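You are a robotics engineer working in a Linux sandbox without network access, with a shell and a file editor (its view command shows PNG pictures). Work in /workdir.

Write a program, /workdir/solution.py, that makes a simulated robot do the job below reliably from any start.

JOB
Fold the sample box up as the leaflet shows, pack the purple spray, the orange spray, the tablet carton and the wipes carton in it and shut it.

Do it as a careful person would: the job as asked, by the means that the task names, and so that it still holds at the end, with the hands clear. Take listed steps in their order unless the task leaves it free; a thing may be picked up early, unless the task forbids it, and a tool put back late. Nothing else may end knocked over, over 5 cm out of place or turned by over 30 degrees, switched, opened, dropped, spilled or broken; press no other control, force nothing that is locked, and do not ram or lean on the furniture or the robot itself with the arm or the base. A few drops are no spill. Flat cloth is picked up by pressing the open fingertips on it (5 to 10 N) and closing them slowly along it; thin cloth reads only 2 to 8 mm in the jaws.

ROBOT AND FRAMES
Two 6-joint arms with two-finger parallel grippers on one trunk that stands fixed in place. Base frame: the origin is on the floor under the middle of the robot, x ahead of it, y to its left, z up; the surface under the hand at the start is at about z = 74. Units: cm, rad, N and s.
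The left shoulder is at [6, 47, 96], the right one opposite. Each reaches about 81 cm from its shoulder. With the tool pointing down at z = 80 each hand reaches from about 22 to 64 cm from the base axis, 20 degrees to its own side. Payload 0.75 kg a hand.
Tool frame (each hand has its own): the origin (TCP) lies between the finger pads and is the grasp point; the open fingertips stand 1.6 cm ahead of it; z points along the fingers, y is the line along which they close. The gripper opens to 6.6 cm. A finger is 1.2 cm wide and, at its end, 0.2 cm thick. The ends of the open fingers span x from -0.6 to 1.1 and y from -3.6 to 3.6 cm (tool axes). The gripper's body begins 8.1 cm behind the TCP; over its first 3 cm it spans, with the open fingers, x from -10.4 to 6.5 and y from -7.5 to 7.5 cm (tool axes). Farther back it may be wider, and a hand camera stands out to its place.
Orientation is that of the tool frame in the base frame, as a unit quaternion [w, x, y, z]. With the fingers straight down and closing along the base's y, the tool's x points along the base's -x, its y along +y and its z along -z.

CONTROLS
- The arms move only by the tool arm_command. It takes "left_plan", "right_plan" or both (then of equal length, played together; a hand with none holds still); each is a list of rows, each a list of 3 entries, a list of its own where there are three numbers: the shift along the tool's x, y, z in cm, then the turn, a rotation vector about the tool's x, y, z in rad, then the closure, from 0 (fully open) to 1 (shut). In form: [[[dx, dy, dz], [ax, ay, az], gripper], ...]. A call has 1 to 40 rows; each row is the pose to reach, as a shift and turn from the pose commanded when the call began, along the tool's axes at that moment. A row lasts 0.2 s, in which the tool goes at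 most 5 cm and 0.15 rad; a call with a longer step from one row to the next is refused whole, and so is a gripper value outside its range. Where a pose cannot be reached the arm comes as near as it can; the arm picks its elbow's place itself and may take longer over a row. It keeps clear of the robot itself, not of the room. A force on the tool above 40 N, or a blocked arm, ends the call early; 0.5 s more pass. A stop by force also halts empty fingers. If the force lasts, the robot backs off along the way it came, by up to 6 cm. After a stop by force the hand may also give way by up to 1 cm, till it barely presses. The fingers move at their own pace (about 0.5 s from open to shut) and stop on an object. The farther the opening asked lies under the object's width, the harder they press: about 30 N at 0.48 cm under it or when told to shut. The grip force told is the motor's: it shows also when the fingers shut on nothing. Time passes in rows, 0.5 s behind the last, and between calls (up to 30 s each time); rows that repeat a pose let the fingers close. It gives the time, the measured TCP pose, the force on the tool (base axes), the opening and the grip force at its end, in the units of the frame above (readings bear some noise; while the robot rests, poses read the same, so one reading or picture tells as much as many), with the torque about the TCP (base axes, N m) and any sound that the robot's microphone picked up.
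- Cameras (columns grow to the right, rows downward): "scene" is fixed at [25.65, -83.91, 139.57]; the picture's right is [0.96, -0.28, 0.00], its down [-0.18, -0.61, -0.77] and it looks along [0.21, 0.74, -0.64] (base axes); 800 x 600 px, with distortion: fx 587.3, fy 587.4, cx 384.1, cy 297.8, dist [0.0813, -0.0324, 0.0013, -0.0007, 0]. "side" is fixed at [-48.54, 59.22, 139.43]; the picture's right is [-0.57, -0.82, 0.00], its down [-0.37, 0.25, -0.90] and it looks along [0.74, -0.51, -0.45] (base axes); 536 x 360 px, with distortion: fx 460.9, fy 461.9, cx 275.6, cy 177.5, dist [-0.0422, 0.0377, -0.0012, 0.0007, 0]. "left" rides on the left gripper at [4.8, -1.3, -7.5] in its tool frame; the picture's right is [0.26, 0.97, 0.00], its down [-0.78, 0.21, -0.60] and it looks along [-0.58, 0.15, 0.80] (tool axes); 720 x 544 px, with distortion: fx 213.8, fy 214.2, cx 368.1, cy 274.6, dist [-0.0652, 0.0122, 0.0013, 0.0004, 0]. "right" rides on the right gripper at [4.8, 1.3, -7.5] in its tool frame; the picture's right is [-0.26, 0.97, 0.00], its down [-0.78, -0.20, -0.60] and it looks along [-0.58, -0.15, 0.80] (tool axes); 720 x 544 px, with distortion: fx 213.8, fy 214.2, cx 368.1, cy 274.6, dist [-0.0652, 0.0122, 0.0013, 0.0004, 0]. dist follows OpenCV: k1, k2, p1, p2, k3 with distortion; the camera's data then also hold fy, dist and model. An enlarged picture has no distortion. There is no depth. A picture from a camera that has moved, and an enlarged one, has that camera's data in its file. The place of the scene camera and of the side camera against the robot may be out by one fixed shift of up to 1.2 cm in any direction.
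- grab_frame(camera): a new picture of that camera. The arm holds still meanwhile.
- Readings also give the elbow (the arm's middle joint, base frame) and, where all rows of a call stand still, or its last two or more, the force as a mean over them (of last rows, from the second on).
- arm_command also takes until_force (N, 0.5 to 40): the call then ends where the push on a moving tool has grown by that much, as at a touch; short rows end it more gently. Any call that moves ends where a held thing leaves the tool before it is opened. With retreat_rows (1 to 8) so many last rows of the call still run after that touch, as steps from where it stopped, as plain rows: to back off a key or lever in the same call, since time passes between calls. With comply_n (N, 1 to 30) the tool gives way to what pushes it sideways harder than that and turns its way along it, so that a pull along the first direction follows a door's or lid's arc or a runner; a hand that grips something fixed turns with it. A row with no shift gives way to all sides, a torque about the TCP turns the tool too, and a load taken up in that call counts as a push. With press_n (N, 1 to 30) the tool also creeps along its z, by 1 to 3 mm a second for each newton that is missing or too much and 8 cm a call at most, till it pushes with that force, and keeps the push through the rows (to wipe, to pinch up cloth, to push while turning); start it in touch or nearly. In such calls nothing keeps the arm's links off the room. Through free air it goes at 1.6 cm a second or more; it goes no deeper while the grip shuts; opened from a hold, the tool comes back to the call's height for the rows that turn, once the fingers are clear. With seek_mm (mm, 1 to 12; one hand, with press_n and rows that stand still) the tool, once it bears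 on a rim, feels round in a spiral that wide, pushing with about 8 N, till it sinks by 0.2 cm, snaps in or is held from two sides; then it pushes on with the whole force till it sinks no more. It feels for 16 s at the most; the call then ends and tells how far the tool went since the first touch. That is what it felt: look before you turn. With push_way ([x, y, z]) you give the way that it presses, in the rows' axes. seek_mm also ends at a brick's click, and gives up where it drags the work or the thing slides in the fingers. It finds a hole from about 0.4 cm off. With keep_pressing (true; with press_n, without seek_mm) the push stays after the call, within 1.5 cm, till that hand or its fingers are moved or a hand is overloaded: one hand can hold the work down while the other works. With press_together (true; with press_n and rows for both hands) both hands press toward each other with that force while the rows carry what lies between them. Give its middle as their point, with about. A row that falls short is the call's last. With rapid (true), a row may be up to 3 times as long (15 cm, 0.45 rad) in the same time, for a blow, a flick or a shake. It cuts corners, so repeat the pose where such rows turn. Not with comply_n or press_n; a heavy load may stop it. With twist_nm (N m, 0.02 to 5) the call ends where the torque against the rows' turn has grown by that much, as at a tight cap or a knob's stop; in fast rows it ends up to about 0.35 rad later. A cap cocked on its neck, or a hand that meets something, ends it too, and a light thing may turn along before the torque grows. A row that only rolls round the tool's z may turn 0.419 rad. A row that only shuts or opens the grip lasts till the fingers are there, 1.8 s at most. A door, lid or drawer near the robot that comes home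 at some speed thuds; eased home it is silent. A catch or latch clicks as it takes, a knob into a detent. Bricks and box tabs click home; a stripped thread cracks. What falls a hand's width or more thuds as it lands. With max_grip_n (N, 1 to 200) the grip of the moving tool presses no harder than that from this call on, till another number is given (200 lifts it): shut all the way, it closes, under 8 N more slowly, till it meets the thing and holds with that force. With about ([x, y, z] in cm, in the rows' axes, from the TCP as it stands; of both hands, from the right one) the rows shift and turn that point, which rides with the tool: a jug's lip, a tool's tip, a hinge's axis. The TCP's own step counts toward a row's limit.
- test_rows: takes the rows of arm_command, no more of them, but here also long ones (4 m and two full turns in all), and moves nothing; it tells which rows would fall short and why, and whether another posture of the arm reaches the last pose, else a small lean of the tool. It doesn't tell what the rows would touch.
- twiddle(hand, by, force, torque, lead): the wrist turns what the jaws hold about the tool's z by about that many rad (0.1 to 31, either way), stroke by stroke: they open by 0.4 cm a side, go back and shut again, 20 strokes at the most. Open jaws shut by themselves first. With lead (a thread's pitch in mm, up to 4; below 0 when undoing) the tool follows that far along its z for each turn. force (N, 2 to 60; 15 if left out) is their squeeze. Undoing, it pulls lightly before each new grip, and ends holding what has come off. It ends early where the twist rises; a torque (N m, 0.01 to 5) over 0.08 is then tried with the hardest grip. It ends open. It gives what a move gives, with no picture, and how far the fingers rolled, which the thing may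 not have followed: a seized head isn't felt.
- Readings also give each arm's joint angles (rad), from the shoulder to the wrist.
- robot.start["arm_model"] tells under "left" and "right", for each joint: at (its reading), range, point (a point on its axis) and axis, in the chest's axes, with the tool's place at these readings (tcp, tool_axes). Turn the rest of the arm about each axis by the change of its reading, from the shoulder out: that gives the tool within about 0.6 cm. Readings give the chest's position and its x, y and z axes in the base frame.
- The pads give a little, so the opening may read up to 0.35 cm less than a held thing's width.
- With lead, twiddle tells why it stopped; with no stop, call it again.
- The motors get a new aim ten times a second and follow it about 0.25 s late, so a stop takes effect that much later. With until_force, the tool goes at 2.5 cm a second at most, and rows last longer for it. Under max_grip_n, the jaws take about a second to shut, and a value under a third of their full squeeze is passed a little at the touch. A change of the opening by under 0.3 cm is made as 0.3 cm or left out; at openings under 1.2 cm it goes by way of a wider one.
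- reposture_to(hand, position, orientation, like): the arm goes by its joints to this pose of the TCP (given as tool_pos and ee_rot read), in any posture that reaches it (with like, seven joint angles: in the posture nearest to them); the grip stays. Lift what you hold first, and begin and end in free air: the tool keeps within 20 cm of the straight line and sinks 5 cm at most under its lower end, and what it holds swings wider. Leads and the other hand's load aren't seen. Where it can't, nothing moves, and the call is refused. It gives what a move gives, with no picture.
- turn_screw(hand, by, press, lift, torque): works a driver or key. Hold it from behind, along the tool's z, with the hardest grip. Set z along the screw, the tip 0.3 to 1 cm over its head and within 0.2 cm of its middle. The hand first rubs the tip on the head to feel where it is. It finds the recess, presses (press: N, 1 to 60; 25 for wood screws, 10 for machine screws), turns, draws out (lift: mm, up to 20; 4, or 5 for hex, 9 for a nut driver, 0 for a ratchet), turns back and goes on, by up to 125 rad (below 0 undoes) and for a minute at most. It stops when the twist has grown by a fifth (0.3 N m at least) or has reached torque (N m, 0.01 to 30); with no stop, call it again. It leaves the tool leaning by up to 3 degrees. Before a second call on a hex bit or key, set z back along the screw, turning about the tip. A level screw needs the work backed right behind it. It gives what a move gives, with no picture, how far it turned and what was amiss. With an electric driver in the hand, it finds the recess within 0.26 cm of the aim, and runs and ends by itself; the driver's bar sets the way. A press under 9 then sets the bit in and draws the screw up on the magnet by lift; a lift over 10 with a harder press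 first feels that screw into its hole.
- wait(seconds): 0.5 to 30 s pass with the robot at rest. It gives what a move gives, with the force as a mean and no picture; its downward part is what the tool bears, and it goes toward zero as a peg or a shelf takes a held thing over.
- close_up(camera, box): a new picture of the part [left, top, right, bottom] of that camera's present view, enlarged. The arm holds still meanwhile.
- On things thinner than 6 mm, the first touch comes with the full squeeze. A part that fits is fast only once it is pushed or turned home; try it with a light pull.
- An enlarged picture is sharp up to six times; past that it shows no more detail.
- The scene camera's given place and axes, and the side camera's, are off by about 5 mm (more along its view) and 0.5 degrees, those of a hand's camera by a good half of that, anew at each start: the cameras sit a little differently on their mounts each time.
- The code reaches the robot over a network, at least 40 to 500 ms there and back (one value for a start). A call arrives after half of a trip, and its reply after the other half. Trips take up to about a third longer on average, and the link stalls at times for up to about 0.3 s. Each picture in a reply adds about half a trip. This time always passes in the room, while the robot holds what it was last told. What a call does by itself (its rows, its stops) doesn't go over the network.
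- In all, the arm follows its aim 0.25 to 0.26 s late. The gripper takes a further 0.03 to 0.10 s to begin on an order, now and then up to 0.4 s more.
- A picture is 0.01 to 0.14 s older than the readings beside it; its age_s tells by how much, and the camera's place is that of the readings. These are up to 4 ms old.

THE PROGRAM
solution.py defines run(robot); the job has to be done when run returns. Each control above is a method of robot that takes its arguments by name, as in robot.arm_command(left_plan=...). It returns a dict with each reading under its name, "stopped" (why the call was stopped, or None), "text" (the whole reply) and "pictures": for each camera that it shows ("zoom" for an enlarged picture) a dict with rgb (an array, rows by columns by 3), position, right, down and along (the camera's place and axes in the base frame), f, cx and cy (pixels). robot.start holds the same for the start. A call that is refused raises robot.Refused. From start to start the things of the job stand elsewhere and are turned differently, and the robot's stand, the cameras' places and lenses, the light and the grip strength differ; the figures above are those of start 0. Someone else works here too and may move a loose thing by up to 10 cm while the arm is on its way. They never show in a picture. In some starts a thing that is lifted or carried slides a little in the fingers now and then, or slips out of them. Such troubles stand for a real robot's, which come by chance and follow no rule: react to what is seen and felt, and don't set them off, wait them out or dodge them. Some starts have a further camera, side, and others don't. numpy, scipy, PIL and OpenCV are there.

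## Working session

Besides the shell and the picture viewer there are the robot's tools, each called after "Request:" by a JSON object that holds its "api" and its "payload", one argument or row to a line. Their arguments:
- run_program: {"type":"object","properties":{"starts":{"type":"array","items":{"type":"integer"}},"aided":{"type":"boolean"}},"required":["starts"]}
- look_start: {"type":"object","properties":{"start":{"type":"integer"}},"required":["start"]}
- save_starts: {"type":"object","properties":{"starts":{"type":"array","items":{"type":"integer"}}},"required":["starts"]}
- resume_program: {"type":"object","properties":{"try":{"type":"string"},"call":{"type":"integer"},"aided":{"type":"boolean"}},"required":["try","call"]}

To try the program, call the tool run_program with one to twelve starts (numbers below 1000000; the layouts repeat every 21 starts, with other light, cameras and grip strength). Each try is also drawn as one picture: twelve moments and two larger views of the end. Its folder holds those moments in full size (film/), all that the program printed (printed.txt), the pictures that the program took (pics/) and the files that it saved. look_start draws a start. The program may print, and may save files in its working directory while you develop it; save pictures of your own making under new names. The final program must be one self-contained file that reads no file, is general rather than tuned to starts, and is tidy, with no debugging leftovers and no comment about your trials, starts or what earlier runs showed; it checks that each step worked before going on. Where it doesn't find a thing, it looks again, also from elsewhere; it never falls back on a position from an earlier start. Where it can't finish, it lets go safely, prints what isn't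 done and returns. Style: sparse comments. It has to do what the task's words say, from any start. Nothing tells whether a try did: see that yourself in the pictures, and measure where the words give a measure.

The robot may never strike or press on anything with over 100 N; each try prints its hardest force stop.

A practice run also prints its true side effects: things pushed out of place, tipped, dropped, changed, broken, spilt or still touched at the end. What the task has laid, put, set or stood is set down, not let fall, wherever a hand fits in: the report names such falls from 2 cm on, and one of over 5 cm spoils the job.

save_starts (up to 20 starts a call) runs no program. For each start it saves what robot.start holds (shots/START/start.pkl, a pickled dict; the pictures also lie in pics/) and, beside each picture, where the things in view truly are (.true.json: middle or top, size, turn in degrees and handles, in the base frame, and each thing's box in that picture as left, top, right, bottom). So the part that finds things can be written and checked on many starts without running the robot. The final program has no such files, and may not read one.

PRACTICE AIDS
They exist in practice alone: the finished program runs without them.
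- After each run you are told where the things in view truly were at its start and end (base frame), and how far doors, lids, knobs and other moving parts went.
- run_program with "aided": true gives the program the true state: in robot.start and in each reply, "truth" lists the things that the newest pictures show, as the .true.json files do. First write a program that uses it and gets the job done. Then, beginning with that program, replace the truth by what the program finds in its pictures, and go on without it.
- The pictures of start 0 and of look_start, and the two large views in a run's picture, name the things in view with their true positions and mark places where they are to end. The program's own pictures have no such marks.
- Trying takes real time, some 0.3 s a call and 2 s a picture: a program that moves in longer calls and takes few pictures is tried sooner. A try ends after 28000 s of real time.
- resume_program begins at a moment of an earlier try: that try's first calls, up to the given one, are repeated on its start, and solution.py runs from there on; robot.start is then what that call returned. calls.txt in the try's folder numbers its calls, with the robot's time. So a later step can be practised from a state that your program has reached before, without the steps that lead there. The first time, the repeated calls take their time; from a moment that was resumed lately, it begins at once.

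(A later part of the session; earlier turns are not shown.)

Request:
{"api": "run_program", "payload": {
  "starts": [20,113,114,115,116,117,118,119,121,124]
}}

```text
start 20: the program ran to its end; ended at 1825 s after 1621 calls; force stops 1, the hardest at 41 N; side effects: none; picture: runs/123_start20/film.png
truly, at the start (base frame, cm): sample box middle [48.3, -10.3, 74.1], turned -178.0 degrees; purple spray middle [33.3, 22.0, 76.1], turned -94.0 degrees; sample box inside top [48.3, -10.5, 74.3], turned -178.0 degrees; orange spray middle [32.9, 15.6, 76.1], turned -94.0 degrees; tablet carton middle [46.0, 13.3, 75.1], turned -5.0 degrees; wipes carton middle [54.2, 13.2, 75.0], turned -2.0 degrees; sample box right side middle [36.2, -10.7, 74.1], turned to 0.0 degrees (shut 90.0, open 0.0); sample box right back ear middle [36.6, -21.2, 74.1], turned to 0.0 degrees (shut 90.0, open 0.0); sample box right front ear middle [35.9, 0.0, 74.1], turned to -0.0 degrees (shut 90.0, open 0.0); bottle rest middle [33.0, 18.8, 74.6], turned -94.0 degrees; sample box front wall middle [47.9, 0.3, 74.1], turned to -0.0 degrees (shut 90.0, open 0.0); sample box back wall middle [48.6, -20.9, 74.1], turned to -0.0 degrees (shut 90.0, open 0.0); sample box wall top middle [47.8, 3.0, 74.1], turned to -0.0 degrees (shut 90.0, open 0.0); sample box right lid wing middle [37.9, -31.6, 74.1], turned to 0.0 degrees (shut 90.0, open 0.0); sample box inner wall middle [47.8, 5.7, 74.1], turned to 0.0 degrees (shut 90.0, open 0.0); sample box lid middle [49.0, -30.9, 74.1], turned to 0.0 degrees (shut 90.0, open 0.0)
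truly, at the end (base frame, cm): bottle rest middle [33.2, 18.7, 74.6], turned -94.0 degrees; sample box wall top middle [32.6, 9.9, 79.0], turned to 79.2 degrees (shut 90.0, open 0.0); sample box front wall middle [32.6, 10.3, 76.6], turned to 89.5 degrees (shut 90.0, open 0.0); sample box inner wall middle [32.6, 9.6, 76.7], turned to 99.9 degrees (shut 90.0, open 0.0); sample box right back ear middle [25.7, -5.8, 76.6], turned to 89.6 degrees (shut 90.0, open 0.0); sample box back wall middle [32.7, -6.1, 76.6], turned to 89.9 degrees (shut 90.0, open 0.0); sample box left back ear middle [39.7, -5.7, 76.6], turned to 89.6 degrees (shut 90.0, open 0.0); sample box lid middle [32.6, 1.6, 78.8], turned to 91.2 degrees (shut 90.0, open 0.0); sample box right lid wing middle [23.4, 1.8, 76.9], turned to 89.1 degrees (shut 90.0, open 0.0); sample box right side middle [23.0, 2.0, 76.6], turned to 89.3 degrees (shut 90.0, open 0.0); folded teal t-shirt middle [47.6, -67.0, 76.9], turned -89.0 degrees; sample box left lid wing middle [41.9, 1.9, 76.9], turned to 88.3 degrees (shut 90.0, open 0.0); folded teal t-shirt middle [47.2, -66.8, 74.9], turned -91.0 degrees; sample box left side middle [42.3, 2.2, 76.6], turned to 89.3 degrees (shut 90.0, open 0.0)
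truly, parts that move: sample box right side turns from 90 (shut) to 0 (open) degrees: 0 at the start, 0 to 161.1 on the way, 89.3 at the end; sample box right back ear turns from 90 (shut) to 0 (open) degrees: 0 at the start, -78 to 169.5 on the way, 89.6 at the end; sample box right front ear turns from 90 (shut) to 0 (open) degrees: -0 at the start, -78 to 167.5 on the way, 89.6 at the end; sample box front wall turns from 90 (shut) to 0 (open) degrees: -0 at the start, -0 to 90.6 on the way, 89.5 at the end; sample box back wall turns from 90 (shut) to 0 (open) degrees: -0 at the start, -0.2 to 90.5 on the way, 89.9 at the end; sample box wall top turns from 90 (shut) to 0 (open) degrees: -0 at the start, -0 to 97.5 on the way, 79.2 at the end; sample box right lid wing turns from 90 (shut) to 0 (open) degrees: 0 at the start, 0 to 164.2 on the way, 89.1 at the end; sample box inner wall turns from 90 (shut) to 0 (open) degrees: 0 at the start, 0 to 112.7 on the way, 99.9 at the end
stopped in row 24 (right hand): the force on the tool passed its limit at 41 N
a move would fall short: right hand would fall short: row 4 (row 4: the arm would meet the robot's body; short by 0.7 cm and 0.0 rad; no clear posture reaches the last pose from here; it does with the tool turned by [-0.192, 0.175, -0.052] rad about the base axes)
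the box is folded, packed and shut

start 113: the program ran to its end; ended at 1773 s after 1433 calls; force stops 0; side effects: none; picture: runs/123_start113/film.png
truly, at the start (base frame, cm): sample box middle [44.4, -7.2, 74.1], turned 161.0 degrees; purple spray middle [40.3, 26.4, 76.1], turned -87.0 degrees; sample box inside top [44.3, -7.4, 74.3], turned 161.0 degrees; orange spray middle [40.6, 20.0, 76.1], turned -87.0 degrees; tablet carton middle [56.6, 18.7, 75.1], turned -26.0 degrees; wipes carton middle [66.6, 26.8, 75.0], turned -105.0 degrees; bottle rest middle [40.4, 23.1, 74.6], turned -87.0 degrees; sample box right side middle [32.9, -3.4, 74.1], turned to 0.0 degrees (shut 90.0, open 0.0); sample box right back ear middle [29.6, -13.4, 74.1], turned to 0.0 degrees (shut 90.0, open 0.0); sample box right front ear middle [36.4, 6.8, 74.1], turned to -0.0 degrees (shut 90.0, open 0.0); sample box back wall middle [41.0, -17.3, 74.1], turned to -0.0 degrees (shut 90.0, open 0.0); sample box right lid wing middle [27.2, -23.6, 74.1], turned to 0.0 degrees (shut 90.0, open 0.0); sample box inner wall middle [49.5, 7.9, 74.1], turned to -0.0 degrees (shut 90.0, open 0.0); sample box front wall middle [47.7, 2.8, 74.1], turned to -0.0 degrees (shut 90.0, open 0.0); sample box wall top middle [48.6, 5.4, 74.1], turned to -0.0 degrees (shut 90.0, open 0.0); sample box lid middle [37.8, -26.8, 74.1], turned to 0.0 degrees (shut 90.0, open 0.0)
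truly, at the end (base frame, cm): sample box middle [36.7, 2.2, 74.1], turned -178.0 degrees; purple spray middle [37.4, -3.0, 75.9], turned 93.0 degrees; orange spray middle [36.4, 0.0, 75.9], turned -87.0 degrees; tablet carton middle [32.8, 4.4, 75.4], turned 92.0 degrees; wipes carton middle [40.4, 5.6, 75.3], turned -177.0 degrees; bottle rest middle [40.3, 23.6, 74.6], turned -88.0 degrees; sample box wall top middle [36.4, 10.1, 79.0], turned to 80.6 degrees (shut 90.0, open 0.0); sample box front wall middle [36.4, 10.4, 76.6], turned to 89.5 degrees (shut 90.0, open 0.0); sample box inner wall middle [36.4, 9.7, 76.7], turned to 98.5 degrees (shut 90.0, open 0.0); sample box lid flap middle [36.4, 9.2, 76.7], turned to 86.0 degrees (shut 90.0, open 0.0); sample box right back ear middle [30.0, -5.9, 76.6], turned to 89.4 degrees (shut 90.0, open 0.0); sample box back wall middle [37.0, -6.1, 76.6], turned to 87.5 degrees (shut 90.0, open 0.0); sample box right side middle [27.0, 1.8, 76.6], turned to 89.7 degrees (shut 90.0, open 0.0); sample box right lid wing middle [27.5, 1.4, 77.0], turned to 89.7 degrees (shut 90.0, open 0.0); sample box lid middle [36.7, 1.5, 78.8], turned to 93.5 degrees (shut 90.0, open 0.0); folded teal t-shirt middle [52.6, -62.0, 76.9], turned -89.0 degrees
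truly, parts that move: sample box right side turns from 90 (shut) to 0 (open) degrees: 0 at the start, 0 to 161.1 on the way, 89.7 at the end; sample box right back ear turns from 90 (shut) to 0 (open) degrees: 0 at the start, -78.6 to 170.3 on the way, 89.4 at the end; sample box right front ear turns from 90 (shut) to 0 (open) degrees: -0 at the start, -78.6 to 165.5 on the way, 89.6 at the end; sample box back wall turns from 90 (shut) to 0 (open) degrees: -0 at the start, -0.1 to 90.5 on the way, 87.5 at the end; sample box right lid wing turns from 90 (shut) to 0 (open) degrees: 0 at the start, -0.4 to 164 on the way, 89.7 at the end; sample box inner wall turns from 90 (shut) to 0 (open) degrees: -0 at the start, -0 to 109.6 on the way, 98.5 at the end; sample box front wall turns from 90 (shut) to 0 (open) degrees: -0 at the start, -2.8 to 90.6 on the way, 89.5 at the end; sample box wall top turns from 90 (shut) to 0 (open) degrees: -0 at the start, -0 to 97.5 on the way, 80.6 at the end
the tablet carton is not between the fingers
the box is folded, packed and shut

start 114: the program ran to its end; ended at 1990 s after 1395 calls; force stops 1, the hardest at 40 N; side effects: none; picture: runs/123_start114/film.png
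truly, at the start (base frame, cm): sample box middle [38.3, -9.0, 74.1], turned 176.0 degrees; purple spray middle [27.6, 26.2, 76.1], turned -92.0 degrees; sample box inside top [38.3, -9.1, 74.3], turned 176.0 degrees; orange spray middle [27.4, 19.8, 76.1], turned -92.0 degrees; tablet carton middle [50.4, 14.0, 75.1], turned 4.0 degrees; wipes carton middle [51.7, 25.1, 75.0], turned 37.0 degrees; sample box right side middle [26.3, -8.1, 74.1], turned to 0.0 degrees (shut 90.0, open 0.0); sample box back wall middle [37.6, -19.5, 74.1], turned to -0.0 degrees (shut 90.0, open 0.0); sample box front wall middle [39.0, 1.6, 74.1], turned to -0.0 degrees (shut 90.0, open 0.0); sample box right back ear middle [25.6, -18.6, 74.1], turned to 0.0 degrees (shut 90.0, open 0.0); sample box right front ear middle [27.0, 2.6, 74.1], turned to -0.0 degrees (shut 90.0, open 0.0); sample box wall top middle [39.2, 4.3, 74.1], turned to -0.0 degrees (shut 90.0, open 0.0); sample box left side middle [50.3, -9.8, 74.1], turned to 0.0 degrees (shut 90.0, open 0.0); sample box inner wall middle [39.4, 7.0, 74.1], turned to 0.0 degrees (shut 90.0, open 0.0); sample box left back ear middle [49.6, -20.3, 74.1], turned to 0.0 degrees (shut 90.0, open 0.0); sample box left front ear middle [51.0, 1.0, 74.1], turned to -0.0 degrees (shut 90.0, open 0.0)
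truly, at the end (base frame, cm): sample box middle [32.5, 0.7, 74.1], turned 178.0 degrees; bottle rest middle [27.6, 23.8, 74.6], turned -93.0 degrees; sample box wall top middle [32.8, 8.5, 79.0], turned to 87.5 degrees (shut 90.0, open 0.0); sample box right front ear middle [26.0, 8.7, 76.6], turned to 89.6 degrees (shut 90.0, open 0.0); sample box front wall middle [32.8, 8.8, 76.6], turned to 89.4 degrees (shut 90.0, open 0.0); sample box right back ear middle [25.3, -7.0, 76.6], turned to 89.7 degrees (shut 90.0, open 0.0); sample box inner wall middle [32.7, 8.1, 76.6], turned to 91.7 degrees (shut 90.0, open 0.0); sample box back wall middle [32.3, -7.6, 76.6], turned to 88.5 degrees (shut 90.0, open 0.0); sample box lid flap middle [32.7, 7.7, 76.6], turned to 87.1 degrees (shut 90.0, open 0.0); folded teal t-shirt middle [42.6, -62.0, 76.9], turned -89.0 degrees; folded teal t-shirt middle [42.2, -61.8, 74.9], turned -91.0 degrees; sample box right side middle [22.8, 1.0, 76.6], turned to 89.4 degrees (shut 90.0, open 0.0); sample box lid middle [32.5, 0.0, 78.8], turned to 92.8 degrees (shut 90.0, open 0.0); sample box right lid wing middle [23.2, 0.6, 76.9], turned to 87.8 degrees (shut 90.0, open 0.0); sample box left lid wing middle [41.7, 0.0, 76.9], turned to 89.5 degrees (shut 90.0, open 0.0); sample box left side middle [42.2, 0.4, 76.6], turned to 89.3 degrees (shut 90.0, open 0.0)
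truly, parts that move: sample box right side turns from 90 (shut) to 0 (open) degrees: 0 at the start, 0 to 161 on the way, 89.4 at the end; sample box back wall turns from 90 (shut) to 0 (open) degrees: -0 at the start, -0.3 to 90.5 on the way, 88.5 at the end; sample box front wall turns from 90 (shut) to 0 (open) degrees: -0 at the start, -0.6 to 90.6 on the way, 89.4 at the end; sample box right back ear turns from 90 (shut) to 0 (open) degrees: 0 at the start, -78.1 to 170.9 on the way, 89.7 at the end; sample box right front ear turns from 90 (shut) to 0 (open) degrees: -0 at the start, -78.1 to 168.9 on the way, 89.6 at the end; sample box wall top turns from 90 (shut) to 0 (open) degrees: -0 at the start, -0 to 97.8 on the way, 87.5 at the end; sample box left side turns from 90 (shut) to 0 (open) degrees: 0 at the start, 0 to 149.3 on the way, 89.3 at the end; sample box inner wall turns from 90 (shut) to 0 (open) degrees: 0 at the start, 0 to 105.3 on the way, 91.7 at the end
stopped in row 16 (right hand): the force on the tool passed its limit at 40 N
the box is folded, packed and shut

start 115: the program ran to its end; ended at 1891 s after 1493 calls; force stops 1, the hardest at 40 N; side effects: none; picture: runs/123_start115/film.png
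truly, at the start (base frame, cm): sample box middle [43.9, -9.6, 74.1], turned -155.0 degrees; purple spray middle [37.1, 20.3, 76.1], turned -131.0 degrees; sample box inside top [43.9, -9.8, 74.3], turned -155.0 degrees; orange spray middle [32.9, 15.5, 76.1], turned -131.0 degrees; tablet carton middle [48.6, 20.0, 75.1], turned -77.0 degrees; wipes carton middle [62.6, 18.4, 75.0], turned -163.0 degrees; sample box right front ear middle [28.4, -5.1, 74.1], turned to -0.0 degrees (shut 90.0, open 0.0); bottle rest middle [34.9, 18.0, 74.6], turned -131.0 degrees; sample box right side middle [33.0, -14.8, 74.1], turned to 0.0 degrees (shut 90.0, open 0.0); sample box front wall middle [39.3, -0.1, 74.1], turned to -0.0 degrees (shut 90.0, open 0.0); sample box wall top middle [38.1, 2.4, 74.1], turned to -0.0 degrees (shut 90.0, open 0.0); sample box inner wall middle [37.0, 4.8, 74.1], turned to 0.0 degrees (shut 90.0, open 0.0); sample box right back ear middle [37.5, -24.3, 74.1], turned to 0.0 degrees (shut 90.0, open 0.0); sample box left front ear middle [50.1, 5.2, 74.1], turned to -0.0 degrees (shut 90.0, open 0.0); sample box back wall middle [48.4, -19.2, 74.1], turned to -0.0 degrees (shut 90.0, open 0.0); sample box left side middle [54.8, -4.5, 74.1], turned to 0.0 degrees (shut 90.0, open 0.0)
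truly, at the end (base frame, cm): sample box middle [32.8, -3.0, 74.1], turned 169.0 degrees; purple spray middle [32.2, -8.6, 75.9], turned 78.0 degrees; sample box inside top [32.8, -3.1, 74.3], turned 169.0 degrees; orange spray middle [32.3, -5.2, 75.8], turned -98.0 degrees; tablet carton middle [29.8, -0.2, 75.4], turned -101.0 degrees; wipes carton middle [36.9, -1.5, 75.3], turned 78.0 degrees; bottle rest middle [35.3, 18.1, 74.6], turned -132.0 degrees; sample box back wall middle [31.2, -11.1, 76.6], turned to 87.5 degrees (shut 90.0, open 0.0); sample box right back ear middle [24.4, -9.3, 76.6], turned to 89.4 degrees (shut 90.0, open 0.0); sample box left back ear middle [38.1, -12.0, 76.6], turned to 89.7 degrees (shut 90.0, open 0.0); sample box right front ear middle [27.7, 6.0, 76.6], turned to 89.6 degrees (shut 90.0, open 0.0); sample box wall top middle [34.3, 4.7, 79.0], turned to 85.0 degrees (shut 90.0, open 0.0); sample box lid middle [32.6, -3.7, 78.8], turned to 93.8 degrees (shut 90.0, open 0.0); sample box front wall middle [34.4, 5.1, 76.6], turned to 89.5 degrees (shut 90.0, open 0.0); sample box inner wall middle [34.3, 4.4, 76.6], turned to 95.5 degrees (shut 90.0, open 0.0); sample box lid flap middle [34.2, 4.0, 76.6], turned to 84.4 degrees (shut 90.0, open 0.0)
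truly, parts that move: sample box right front ear turns from 90 (shut) to 0 (open) degrees: -0 at the start, -78.5 to 170.1 on the way, 89.6 at the end; sample box right side turns from 90 (shut) to 0 (open) degrees: 0 at the start, 0 to 161 on the way, 89.5 at the end; sample box front wall turns from 90 (shut) to 0 (open) degrees: -0 at the start, -1.5 to 90.6 on the way, 89.5 at the end; sample box wall top turns from 90 (shut) to 0 (open) degrees: -0 at the start, -0 to 97.7 on the way, 85 at the end; sample box inner wall turns from 90 (shut) to 0 (open) degrees: 0 at the start, 0 to 112.4 on the way, 95.5 at the end; sample box right back ear turns from 90 (shut) to 0 (open) degrees: 0 at the start, -78.4 to 169.4 on the way, 89.4 at the end; sample box left front ear turns from 90 (shut) to 0 (open) degrees: -0 at the start, -78.9 to 172 on the way, 89.6 at the end; sample box back wall turns from 90 (shut) to 0 (open) degrees: -0 at the start, -0.3 to 90.5 on the way, 87.5 at the end
stopped in row 23 (right hand): the force on the tool passed its limit at 40 N
the box is folded, packed and shut

start 116: the program ran to its end; ended at 2004 s after 1451 calls; force stops 1, the hardest at 40 N; side effects: none; picture: runs/123_start116/film.png
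truly, at the start (base frame, cm): sample box middle [46.0, -11.4, 74.1], turned -154.0 degrees; purple spray middle [35.3, 20.0, 76.1], turned -87.0 degrees; sample box inside top [46.1, -11.5, 74.3], turned -154.0 degrees; orange spray middle [35.6, 13.6, 76.1], turned -87.0 degrees; tablet carton middle [48.8, 21.5, 75.1], turned 118.0 degrees; wipes carton middle [57.4, 19.8, 75.0], turned 63.0 degrees; sample box right front ear middle [30.5, -6.9, 74.1], turned to -0.0 degrees (shut 90.0, open 0.0); sample box right side middle [35.1, -16.6, 74.1], turned to 0.0 degrees (shut 90.0, open 0.0); sample box front wall middle [41.4, -1.8, 74.1], turned to -0.0 degrees (shut 90.0, open 0.0); bottle rest middle [35.4, 16.8, 74.6], turned -87.0 degrees; sample box wall top middle [40.2, 0.6, 74.1], turned to -0.0 degrees (shut 90.0, open 0.0); sample box inner wall middle [39.1, 3.1, 74.1], turned to 0.0 degrees (shut 90.0, open 0.0); sample box right back ear middle [39.6, -26.1, 74.1], turned to 0.0 degrees (shut 90.0, open 0.0); sample box back wall middle [50.5, -20.9, 74.1], turned to -0.0 degrees (shut 90.0, open 0.0); sample box left front ear middle [52.2, 3.5, 74.1], turned to -0.0 degrees (shut 90.0, open 0.0); sample box left side middle [56.9, -6.2, 74.1], turned to 0.0 degrees (shut 90.0, open 0.0)
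truly, at the end (base frame, cm): sample box middle [30.8, -0.6, 74.1], turned -180.0 degrees; purple spray middle [32.1, -6.4, 75.9], turned -92.0 degrees; orange spray middle [32.7, -2.7, 75.8], turned 93.0 degrees; tablet carton middle [27.0, 1.1, 75.4], turned 92.0 degrees; bottle rest middle [35.7, 17.3, 74.6], turned -88.0 degrees; sample box back wall middle [30.8, -8.8, 76.6], turned to 87.8 degrees (shut 90.0, open 0.0); sample box right back ear middle [23.9, -8.3, 76.6], turned to 92.2 degrees (shut 90.0, open 0.0); sample box wall top middle [30.7, 7.3, 79.0], turned to 83.2 degrees (shut 90.0, open 0.0); sample box right front ear middle [24.0, 7.2, 76.6], turned to 89.6 degrees (shut 90.0, open 0.0); sample box front wall middle [30.7, 7.6, 76.6], turned to 89.4 degrees (shut 90.0, open 0.0); sample box left back ear middle [37.8, -8.4, 76.6], turned to 89.4 degrees (shut 90.0, open 0.0); sample box inner wall middle [30.7, 6.9, 76.7], turned to 95.9 degrees (shut 90.0, open 0.0); sample box lid flap middle [30.7, 6.5, 76.6], turned to 86.3 degrees (shut 90.0, open 0.0); sample box left front ear middle [37.5, 7.3, 76.6], turned to 89.6 degrees (shut 90.0, open 0.0); sample box lid middle [30.8, -1.2, 78.8], turned to 93.5 degrees (shut 90.0, open 0.0); sample box right lid wing middle [21.5, -1.0, 76.9], turned to 87.8 degrees (shut 90.0, open 0.0)
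truly, parts that move: sample box right front ear turns from 90 (shut) to 0 (open) degrees: -0 at the start, -34.7 to 167.2 on the way, 89.6 at the end; sample box right side turns from 90 (shut) to 0 (open) degrees: 0 at the start, 0 to 150.6 on the way, 89.5 at the end; sample box front wall turns from 90 (shut) to 0 (open) degrees: -0 at the start, -6 to 90.6 on the way, 89.4 at the end; sample box wall top turns from 90 (shut) to 0 (open) degrees: -0 at the start, -0.9 to 97.8 on the way, 83.2 at the end; sample box inner wall turns from 90 (shut) to 0 (open) degrees: 0 at the start, -0.2 to 110.2 on the way, 95.9 at the end; sample box right back ear turns from 90 (shut) to 0 (open) degrees: 0 at the start, -35.1 to 172 on the way, 92.2 at the end; sample box back wall turns from 90 (shut) to 0 (open) degrees: -0 at the start, -1.4 to 90.6 on the way, 87.8 at the end; sample box left front ear turns from 90 (shut) to 0 (open) degrees: -0 at the start, -78.9 to 170.5 on the way, 89.6 at the end
stopped in row 24 (right hand): the force on the tool passed its limit at 40 N
the box is folded, packed and shut

start 117: the program ran to its end; ended at 1476 s after 1401 calls; force stops 3, the hardest at 40 N; side effects: none; picture: runs/123_start117/film.png
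truly, at the start (base frame, cm): sample box middle [43.3, -13.0, 74.1], turned -166.0 degrees; purple spray middle [35.7, 20.6, 76.1], turned -85.0 degrees; sample box inside top [43.3, -13.2, 74.3], turned -166.0 degrees; orange spray middle [36.3, 14.2, 76.1], turned -85.0 degrees; tablet carton middle [55.4, 9.2, 75.1], turned 5.0 degrees; wipes carton middle [59.6, 18.4, 75.0], turned -99.0 degrees; bottle rest middle [35.9, 17.4, 74.6], turned -85.0 degrees; sample box right side middle [31.6, -15.9, 74.1], turned to 0.0 degrees (shut 90.0, open 0.0); sample box right front ear middle [29.1, -5.5, 74.1], turned to -0.0 degrees (shut 90.0, open 0.0); sample box right back ear middle [34.1, -26.1, 74.1], turned to 0.0 degrees (shut 90.0, open 0.0); sample box front wall middle [40.8, -2.8, 74.1], turned to -0.0 degrees (shut 90.0, open 0.0); sample box wall top middle [40.2, -0.1, 74.1], turned to -0.0 degrees (shut 90.0, open 0.0); sample box back wall middle [45.8, -23.3, 74.1], turned to -0.0 degrees (shut 90.0, open 0.0); sample box inner wall middle [39.5, 2.5, 74.1], turned to 0.0 degrees (shut 90.0, open 0.0); sample box left side middle [55.0, -10.2, 74.1], turned to 0.0 degrees (shut 90.0, open 0.0); sample box right lid wing middle [37.5, -36.0, 74.1], turned to 0.0 degrees (shut 90.0, open 0.0)
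truly, at the end (base frame, cm): sample box middle [39.9, -8.1, 74.2], turned 175.0 degrees; purple spray middle [35.7, 20.6, 76.1], turned -85.0 degrees; sample box inside top [39.9, -8.3, 74.3], turned 175.0 degrees; orange spray middle [36.3, 14.2, 76.1], turned -85.0 degrees; tablet carton middle [55.4, 9.2, 75.1], turned 5.0 degrees; wipes carton middle [59.6, 18.4, 75.0], turned -99.0 degrees; sample box right lid wing middle [27.2, -28.1, 74.2], turned to 0.1 degrees (shut 90.0, open 0.0); sample box lid flap middle [37.4, -38.3, 74.2], turned to 0.1 degrees (shut 90.0, open 0.0); sample box lid middle [38.2, -28.7, 74.1], turned to 0.0 degrees (shut 90.0, open 0.0); sample box right back ear middle [32.3, -15.4, 76.6], turned to 89.3 degrees (shut 90.0, open 0.0); sample box left lid wing middle [47.4, -29.8, 76.0], turned to 89.0 degrees (shut 90.0, open 0.0); bottle rest middle [35.9, 17.4, 74.6], turned -85.0 degrees; sample box back wall middle [39.0, -18.7, 74.2], turned to -0.0 degrees (shut 90.0, open 0.0); sample box left back ear middle [46.2, -16.4, 76.6], turned to 93.2 degrees (shut 90.0, open 0.0); sample box right side middle [30.3, -7.4, 76.6], turned to 89.6 degrees (shut 90.0, open 0.0); sample box left side middle [49.5, -8.9, 76.6], turned to 89.6 degrees (shut 90.0, open 0.0)
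truly, parts that move: sample box right side turns from 90 (shut) to 0 (open) degrees: 0 at the start, 0 to 161.3 on the way, 89.6 at the end; sample box right front ear turns from 90 (shut) to 0 (open) degrees: -0 at the start, -78.8 to 167.4 on the way, 89.6 at the end; sample box right back ear turns from 90 (shut) to 0 (open) degrees: 0 at the start, -78.8 to 172 on the way, 89.3 at the end; sample box front wall turns from 90 (shut) to 0 (open) degrees: -0 at the start, -2.6 to 90.6 on the way, 89.5 at the end; sample box wall top turns from 90 (shut) to 0 (open) degrees: -0 at the start, -0 to 97.7 on the way, 79.4 at the end; sample box back wall turns from 90 (shut) to 0 (open) degrees: -0 at the start, -1.5 to 0.4 on the way, -0 at the end; sample box inner wall turns from 90 (shut) to 0 (open) degrees: 0 at the start, 0 to 110.9 on the way, 99.6 at the end; sample box left side turns from 90 (shut) to 0 (open) degrees: 0 at the start, 0 to 161 on the way, 89.6 at the end
stopped in row 2 (right hand): the force on the tool passed its limit at 40 N
stopped in row 25 (right hand): the force on the tool passed its limit at 40 N
stopped in row 18 (right hand): the force on the tool passed its limit at 40 N
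the wing- does not stay up; not done: folding it, packing it, shutting it

start 118: the program ran to its end; ended at 1740 s after 1489 calls; force stops 1, the hardest at 40 N; side effects: none; picture: runs/123_start118/film.png
truly, at the start (base frame, cm): sample box middle [43.4, -9.1, 74.1], turned 153.0 degrees; purple spray middle [37.7, 17.5, 76.1], turned 176.0 degrees; sample box inside top [43.4, -9.2, 74.3], turned 153.0 degrees; orange spray middle [31.3, 18.0, 76.1], turned 176.0 degrees; tablet carton middle [47.1, 15.8, 75.1], turned -169.0 degrees; wipes carton middle [61.3, 20.8, 75.0], turned -108.0 degrees; bottle rest middle [34.5, 17.8, 74.6], turned 176.0 degrees; sample box right side middle [32.6, -3.7, 74.1], turned to 0.0 degrees (shut 90.0, open 0.0); sample box right back ear middle [28.0, -13.1, 74.1], turned to 0.0 degrees (shut 90.0, open 0.0); sample box right front ear middle [37.5, 5.9, 74.1], turned to -0.0 degrees (shut 90.0, open 0.0); sample box back wall middle [38.7, -18.6, 74.1], turned to -0.0 degrees (shut 90.0, open 0.0); sample box right lid wing middle [24.2, -22.9, 74.1], turned to 0.0 degrees (shut 90.0, open 0.0); sample box inner wall middle [50.6, 5.2, 74.1], turned to 0.0 degrees (shut 90.0, open 0.0); sample box wall top middle [49.4, 2.8, 74.1], turned to -0.0 degrees (shut 90.0, open 0.0); sample box front wall middle [48.2, 0.4, 74.1], turned to -0.0 degrees (shut 90.0, open 0.0); sample box lid middle [34.2, -27.5, 74.1], turned to 0.0 degrees (shut 90.0, open 0.0)
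truly, at the end (base frame, cm): sample box middle [32.2, -1.1, 74.1], turned 168.0 degrees; purple spray middle [32.3, -7.0, 75.9], turned -102.0 degrees; orange spray middle [33.1, -3.2, 75.9], turned 80.0 degrees; tablet carton middle [29.1, 2.0, 75.4], turned -102.0 degrees; wipes carton middle [36.4, 0.8, 75.3], turned 168.0 degrees; bottle rest middle [34.2, 17.9, 74.6], turned 176.0 degrees; sample box back wall middle [30.5, -9.2, 76.6], turned to 87.4 degrees (shut 90.0, open 0.0); sample box right front ear middle [27.2, 8.0, 76.6], turned to 89.6 degrees (shut 90.0, open 0.0); sample box left back ear middle [37.5, -10.2, 76.6], turned to 89.5 degrees (shut 90.0, open 0.0); sample box wall top middle [33.8, 6.6, 79.0], turned to 83.3 degrees (shut 90.0, open 0.0); sample box right back ear middle [23.8, -7.3, 76.6], turned to 89.5 degrees (shut 90.0, open 0.0); sample box front wall middle [33.9, 6.9, 76.6], turned to 89.5 degrees (shut 90.0, open 0.0); sample box inner wall middle [33.8, 6.3, 76.7], turned to 97.1 degrees (shut 90.0, open 0.0); sample box lid flap middle [33.7, 5.9, 76.7], turned to 84.5 degrees (shut 90.0, open 0.0); sample box lid middle [32.1, -1.8, 78.8], turned to 93.6 degrees (shut 90.0, open 0.0); sample box left front ear middle [40.4, 5.2, 76.6], turned to 89.6 degrees (shut 90.0, open 0.0)
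truly, parts that move: sample box right side turns from 90 (shut) to 0 (open) degrees: 0 at the start, 0 to 160.2 on the way, 89.4 at the end; sample box right back ear turns from 90 (shut) to 0 (open) degrees: 0 at the start, -75.6 to 172 on the way, 89.5 at the end; sample box right front ear turns from 90 (shut) to 0 (open) degrees: -0 at the start, -75.7 to 172 on the way, 89.6 at the end; sample box back wall turns from 90 (shut) to 0 (open) degrees: -0 at the start, -1.6 to 90.5 on the way, 87.4 at the end; sample box right lid wing turns from 90 (shut) to 0 (open) degrees: 0 at the start, 0 to 163.8 on the way, 87.8 at the end; sample box inner wall turns from 90 (shut) to 0 (open) degrees: 0 at the start, 0 to 110.1 on the way, 97.1 at the end; sample box wall top turns from 90 (shut) to 0 (open) degrees: -0 at the start, -0 to 97.4 on the way, 83.3 at the end; sample box front wall turns from 90 (shut) to 0 (open) degrees: -0 at the start, -0 to 90.6 on the way, 89.5 at the end
stopped in row 3 (right hand): the force on the tool passed its limit at 40 N
the box is folded, packed and shut

start 119: the program ran to its end; ended at 1866 s after 1405 calls; force stops 1, the hardest at 40 N; side effects: none; picture: runs/123_start119/film.png
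truly, at the start (base frame, cm): sample box middle [41.8, -18.6, 74.1], turned 169.0 degrees; purple spray middle [37.3, 20.3, 76.1], turned -114.0 degrees; sample box inside top [41.7, -18.7, 74.3], turned 169.0 degrees; orange spray middle [34.7, 14.4, 76.1], turned -114.0 degrees; tablet carton middle [51.3, 12.2, 75.1], turned 44.0 degrees; wipes carton middle [63.4, 20.3, 75.0], turned -109.0 degrees; sample box front wall middle [43.7, -8.2, 74.1], turned to -0.0 degrees (shut 90.0, open 0.0); sample box wall top middle [44.2, -5.5, 74.1], turned to -0.0 degrees (shut 90.0, open 0.0); sample box right front ear middle [31.9, -5.8, 74.1], turned to -0.0 degrees (shut 90.0, open 0.0); sample box inner wall middle [44.7, -2.8, 74.1], turned to 0.0 degrees (shut 90.0, open 0.0); sample box right side middle [29.9, -16.4, 74.1], turned to 0.0 degrees (shut 90.0, open 0.0); sample box left front ear middle [55.6, -10.2, 74.1], turned to -0.0 degrees (shut 90.0, open 0.0); sample box left side middle [53.6, -20.8, 74.1], turned to 0.0 degrees (shut 90.0, open 0.0); sample box back wall middle [39.8, -29.0, 74.1], turned to -0.0 degrees (shut 90.0, open 0.0); sample box right back ear middle [28.0, -26.7, 74.1], turned to 0.0 degrees (shut 90.0, open 0.0); bottle rest middle [35.9, 17.4, 74.6], turned -114.0 degrees
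truly, at the end (base frame, cm): bottle rest middle [36.2, 17.6, 74.6], turned -114.0 degrees; sample box back wall middle [31.4, -10.0, 76.6], turned to 89.9 degrees (shut 90.0, open 0.0); sample box right front ear middle [28.1, 7.0, 76.6], turned to 89.6 degrees (shut 90.0, open 0.0); sample box wall top middle [34.7, 5.7, 79.0], turned to 81.0 degrees (shut 90.0, open 0.0); sample box front wall middle [34.7, 6.0, 76.6], turned to 89.5 degrees (shut 90.0, open 0.0); sample box inner wall middle [34.6, 5.3, 76.7], turned to 98.0 degrees (shut 90.0, open 0.0); sample box lid middle [33.0, -2.5, 78.8], turned to 91.1 degrees (shut 90.0, open 0.0); sample box left front ear middle [41.3, 4.3, 76.6], turned to 89.6 degrees (shut 90.0, open 0.0); sample box right lid wing middle [24.0, -0.3, 77.0], turned to 87.8 degrees (shut 90.0, open 0.0); sample box left lid wing middle [42.1, -4.1, 77.0], turned to 87.7 degrees (shut 90.0, open 0.0); sample box right side middle [23.6, 0.0, 76.6], turned to 89.5 degrees (shut 90.0, open 0.0); sample box left side middle [42.6, -4.0, 76.6], turned to 89.2 degrees (shut 90.0, open 0.0); folded teal t-shirt middle [47.6, -67.0, 76.9], turned -89.0 degrees; folded teal t-shirt middle [47.2, -66.8, 74.9], turned -91.0 degrees
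truly, parts that move: sample box front wall turns from 90 (shut) to 0 (open) degrees: -0 at the start, -3.8 to 90.6 on the way, 89.5 at the end; sample box wall top turns from 90 (shut) to 0 (open) degrees: -0 at the start, -0 to 97.4 on the way, 81 at the end; sample box right front ear turns from 90 (shut) to 0 (open) degrees: -0 at the start, -78.9 to 164.2 on the way, 89.6 at the end; sample box inner wall turns from 90 (shut) to 0 (open) degrees: 0 at the start, 0 to 109.3 on the way, 98 at the end; sample box right side turns from 90 (shut) to 0 (open) degrees: 0 at the start, 0 to 161.3 on the way, 89.5 at the end; sample box left front ear turns from 90 (shut) to 0 (open) degrees: -0 at the start, -78.9 to 172 on the way, 89.6 at the end; sample box left side turns from 90 (shut) to 0 (open) degrees: 0 at the start, 0 to 161.7 on the way, 89.2 at the end; sample box back wall turns from 90 (shut) to 0 (open) degrees: -0 at the start, -0.4 to 90.5 on the way, 89.9 at the end
stopped in row 15 (right hand): the force on the tool passed its limit at 40 N
the box is folded, packed and shut

start 121: the program ran to its end; ended at 1702 s after 1471 calls; force stops 1, the hardest at 40 N; side effects: none; picture: runs/123_start121/film.png
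truly, at the start (base frame, cm): sample box middle [41.3, -4.1, 74.2], turned 176.0 degrees; purple spray middle [40.2, 25.5, 76.1], turned -78.0 degrees; sample box inside top [41.3, -4.3, 74.3], turned 176.0 degrees; orange spray middle [41.4, 19.3, 76.1], turned -78.0 degrees; tablet carton middle [54.9, 23.1, 75.1], turned -90.0 degrees; wipes carton middle [62.2, 25.3, 75.0], turned 104.0 degrees; sample box right side middle [29.2, -3.4, 74.2], turned to -0.0 degrees (shut 90.0, open 0.0); sample box right back ear middle [28.6, -13.9, 74.2], turned to 0.0 degrees (shut 90.0, open 0.0); sample box back wall middle [40.6, -14.7, 74.1], turned to -0.0 degrees (shut 90.0, open 0.0); sample box right front ear middle [29.9, 7.3, 74.1], turned to -0.0 degrees (shut 90.0, open 0.0); sample box front wall middle [41.9, 6.4, 74.1], turned to -0.0 degrees (shut 90.0, open 0.0); sample box wall top middle [42.1, 9.2, 74.1], turned to 0.0 degrees (shut 90.0, open 0.0); sample box left side middle [53.3, -4.9, 74.2], turned to -0.0 degrees (shut 90.0, open 0.0); sample box right lid wing middle [29.0, -24.3, 74.1], turned to 0.0 degrees (shut 90.0, open 0.0); sample box lid middle [40.0, -24.7, 74.1], turned to 0.0 degrees (shut 90.0, open 0.0); sample box inner wall middle [42.3, 11.9, 74.1], turned to 0.0 degrees (shut 90.0, open 0.0)
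truly, at the end (base frame, cm): sample box middle [38.8, 4.8, 74.1], turned 180.0 degrees; bottle rest middle [40.9, 22.9, 74.6], turned -80.0 degrees; sample box right front ear middle [32.1, 12.6, 76.6], turned to 89.6 degrees (shut 90.0, open 0.0); sample box wall top middle [38.9, 12.6, 79.0], turned to 83.6 degrees (shut 90.0, open 0.0); sample box front wall middle [38.9, 12.9, 76.6], turned to 89.4 degrees (shut 90.0, open 0.0); sample box inner wall middle [38.9, 12.2, 76.7], turned to 95.6 degrees (shut 90.0, open 0.0); sample box lid flap middle [38.9, 11.8, 76.6], turned to 85.8 degrees (shut 90.0, open 0.0); sample box right side middle [29.2, 4.8, 76.6], turned to 89.4 degrees (shut 90.0, open 0.0); sample box right lid wing middle [29.6, 4.4, 76.9], turned to 89.8 degrees (shut 90.0, open 0.0); sample box lid middle [38.8, 4.1, 78.8], turned to 93.9 degrees (shut 90.0, open 0.0); sample box right back ear middle [31.8, -3.0, 76.6], turned to 89.4 degrees (shut 90.0, open 0.0); sample box back wall middle [38.8, -3.5, 76.6], turned to 87.4 degrees (shut 90.0, open 0.0); folded teal t-shirt middle [52.7, -62.0, 76.9], turned -89.0 degrees; folded teal t-shirt middle [52.2, -61.8, 74.9], turned -91.0 degrees; sample box left lid wing middle [48.1, 4.3, 76.9], turned to 88.4 degrees (shut 90.0, open 0.0); sample box left side middle [48.5, 4.7, 76.6], turned to 89.4 degrees (shut 90.0, open 0.0)
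truly, parts that move: sample box right side turns from 90 (shut) to 0 (open) degrees: -0 at the start, -0 to 161.1 on the way, 89.4 at the end; sample box right back ear turns from 90 (shut) to 0 (open) degrees: 0 at the start, -78.8 to 166.3 on the way, 89.4 at the end; sample box back wall turns from 90 (shut) to 0 (open) degrees: -0 at the start, -0.2 to 90.5 on the way, 87.4 at the end; sample box right front ear turns from 90 (shut) to 0 (open) degrees: -0 at the start, -78.9 to 169.6 on the way, 89.6 at the end; sample box front wall turns from 90 (shut) to 0 (open) degrees: -0 at the start, -3.7 to 90.6 on the way, 89.4 at the end; sample box wall top turns from 90 (shut) to 0 (open) degrees: 0 at the start, 0 to 97.4 on the way, 83.6 at the end; sample box left side turns from 90 (shut) to 0 (open) degrees: -0 at the start, -0 to 161.1 on the way, 89.4 at the end; sample box right lid wing turns from 90 (shut) to 0 (open) degrees: 0 at the start, 0 to 165.4 on the way, 89.8 at the end
stopped in row 17 (right hand): the force on the tool passed its limit at 40 N
the wipes carton is not between the fingers
the wipes carton is not between the fingers
the box is folded, packed and shut

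start 124: the program ran to its end; ended at 1608 s after 1509 calls; force stops 0; side effects: none; picture: runs/123_start124/film.png
truly, at the start (base frame, cm): sample box middle [35.3, -6.8, 74.1], turned -149.0 degrees; purple spray middle [33.6, 24.0, 76.1], turned 180.0 degrees; sample box inside top [35.4, -6.9, 74.3], turned -149.0 degrees; orange spray middle [27.2, 24.0, 76.1], turned 180.0 degrees; tablet carton middle [59.2, 17.9, 75.1], turned 53.0 degrees; wipes carton middle [46.8, 19.6, 75.0], turned 164.0 degrees; sample box front wall middle [29.9, 2.3, 74.1], turned to -0.0 degrees (shut 90.0, open 0.0); sample box left side middle [45.7, -0.6, 74.1], turned to 0.0 degrees (shut 90.0, open 0.0); sample box wall top middle [28.5, 4.7, 74.1], turned to -0.0 degrees (shut 90.0, open 0.0); sample box back wall middle [40.7, -15.9, 74.1], turned to -0.0 degrees (shut 90.0, open 0.0); sample box right side middle [24.9, -12.9, 74.1], turned to 0.0 degrees (shut 90.0, open 0.0); bottle rest middle [30.4, 24.1, 74.6], turned 180.0 degrees; sample box inner wall middle [27.1, 7.0, 74.1], turned to 0.0 degrees (shut 90.0, open 0.0); sample box left front ear middle [40.2, 8.6, 74.1], turned to -0.0 degrees (shut 90.0, open 0.0); sample box right front ear middle [19.4, -3.7, 74.1], turned to -0.0 degrees (shut 90.0, open 0.0); sample box left back ear middle [51.0, -9.7, 74.1], turned to 0.0 degrees (shut 90.0, open 0.0)
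truly, at the end (base frame, cm): sample box middle [33.6, 2.0, 74.1], turned -177.0 degrees; purple spray middle [33.6, -3.7, 75.9], turned -88.0 degrees; orange spray middle [33.7, -0.1, 75.9], turned 91.0 degrees; tablet carton middle [29.5, 4.9, 75.4], turned -176.0 degrees; bottle rest middle [29.9, 24.0, 74.6], turned -179.0 degrees; sample box wall top middle [33.2, 9.8, 79.0], turned to 80.2 degrees (shut 90.0, open 0.0); sample box right front ear middle [26.4, 9.4, 76.6], turned to 89.6 degrees (shut 90.0, open 0.0); sample box front wall middle [33.1, 10.2, 76.6], turned to 89.5 degrees (shut 90.0, open 0.0); sample box inner wall middle [33.2, 9.5, 76.7], turned to 98.8 degrees (shut 90.0, open 0.0); sample box lid flap middle [33.2, 9.1, 76.7], turned to 89.3 degrees (shut 90.0, open 0.0); sample box left front ear middle [39.9, 10.2, 76.6], turned to 89.6 degrees (shut 90.0, open 0.0); sample box right back ear middle [27.1, -6.2, 76.6], turned to 89.7 degrees (shut 90.0, open 0.0); folded teal t-shirt middle [42.6, -62.1, 76.9], turned -88.0 degrees; sample box back wall middle [34.1, -6.2, 76.6], turned to 90.1 degrees (shut 90.0, open 0.0); folded teal t-shirt middle [42.2, -61.9, 74.9], turned -91.0 degrees; sample box lid middle [33.6, 1.5, 78.8], turned to 91.0 degrees (shut 90.0, open 0.0)
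truly, parts that move: sample box front wall turns from 90 (shut) to 0 (open) degrees: -0 at the start, -1.7 to 90.6 on the way, 89.5 at the end; sample box left side turns from 90 (shut) to 0 (open) degrees: 0 at the start, 0 to 161 on the way, 89.3 at the end; sample box wall top turns from 90 (shut) to 0 (open) degrees: -0 at the start, -0 to 97.1 on the way, 80.2 at the end; sample box back wall turns from 90 (shut) to 0 (open) degrees: -0 at the start, -0.2 to 90.5 on the way, 90.1 at the end; sample box right side turns from 90 (shut) to 0 (open) degrees: 0 at the start, 0 to 161.3 on the way, 89.3 at the end; sample box inner wall turns from 90 (shut) to 0 (open) degrees: 0 at the start, 0 to 110.3 on the way, 98.8 at the end; sample box left front ear turns from 90 (shut) to 0 (open) degrees: -0 at the start, -78.4 to 170.6 on the way, 89.6 at the end; sample box right front ear turns from 90 (shut) to 0 (open) degrees: -0 at the start, -78.9 to 172 on the way, 89.6 at the end
the box is folded, packed and shut
```

```bash
cd /workdir; cmp solution.py tmp/final_123.py && echo same; ls runs | tail -15; ls runs/123_start117 runs/123_start117/film runs/123_start117/pics | head -100; cat runs/123_start117/printed.txt
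```

```text
same
122_start108
122_start109
122_start110
122_start111
122_start112
123_start113
123_start114
123_start115
123_start116
123_start117
123_start118
123_start119
123_start121
123_start124
123_start20
runs/123_start117:
calls.txt
film
film.png
pics
printed.txt
solution.py

runs/123_start117/film:
00_0s.png
01_79s.png
02_202s.png
03_360s.png
04_576s.png
05_736s.png
06_959s.png
07_1147s.png
08_1240s.png
09_1306s.png
10_1395s.png
11_1476s.png

runs/123_start117/pics:
000_left.json
000_left.png
000_right.json
000_right.png
000_scene.json
000_scene.png
000_side.json
000_side.png
001_left.json
001_left.png
005_left.json
005_left.png
006_right.json
006_right.png
011_right.json
011_right.png
016_left.json
016_left.png
021_left.json
021_left.png
026_left.json
026_left.png
030_left.json
030_left.png
035_left.json
035_left.png
039_left.json
039_left.png
044_left.json
044_left.png
048_left.json
048_left.png
053_left.json
053_left.png
057_left.json
057_left.png
062_left.json
062_left.png
070_right.json
070_right.png
075_right.json
075_right.png
080_right.json
080_right.png
084_right.json
084_right.png
092_right.json
092_right.png
097_right.json
097_right.png
1003_right.json
1003_right.png
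1019_right.json
1019_right.png
101_right.json
101_right.png
1020_zoom.json
1020_zoom.png
1021_zoom.json
1021_zoom.png
1022_scene.json
1022_scene.png
1023_left.json
1023_left.png
1027_right.json
1027_right.png
1043_right.json
1043_right.png
1044_zoom.json
1044_zoom.png
1045_zoom.json
1045_zoom.png
1046_scene.json
1046_scene.png
1047_left.json
1047_left.png
1051_right.json
stopped in row 2 (right hand): the force on the tool passed its limit at 40 N
stopped in row 25 (right hand): the force on the tool passed its limit at 40 N
stopped in row 18 (right hand): the force on the tool passed its limit at 40 N
the wing- does not stay up; not done: folding it, packing it, shutting it
```

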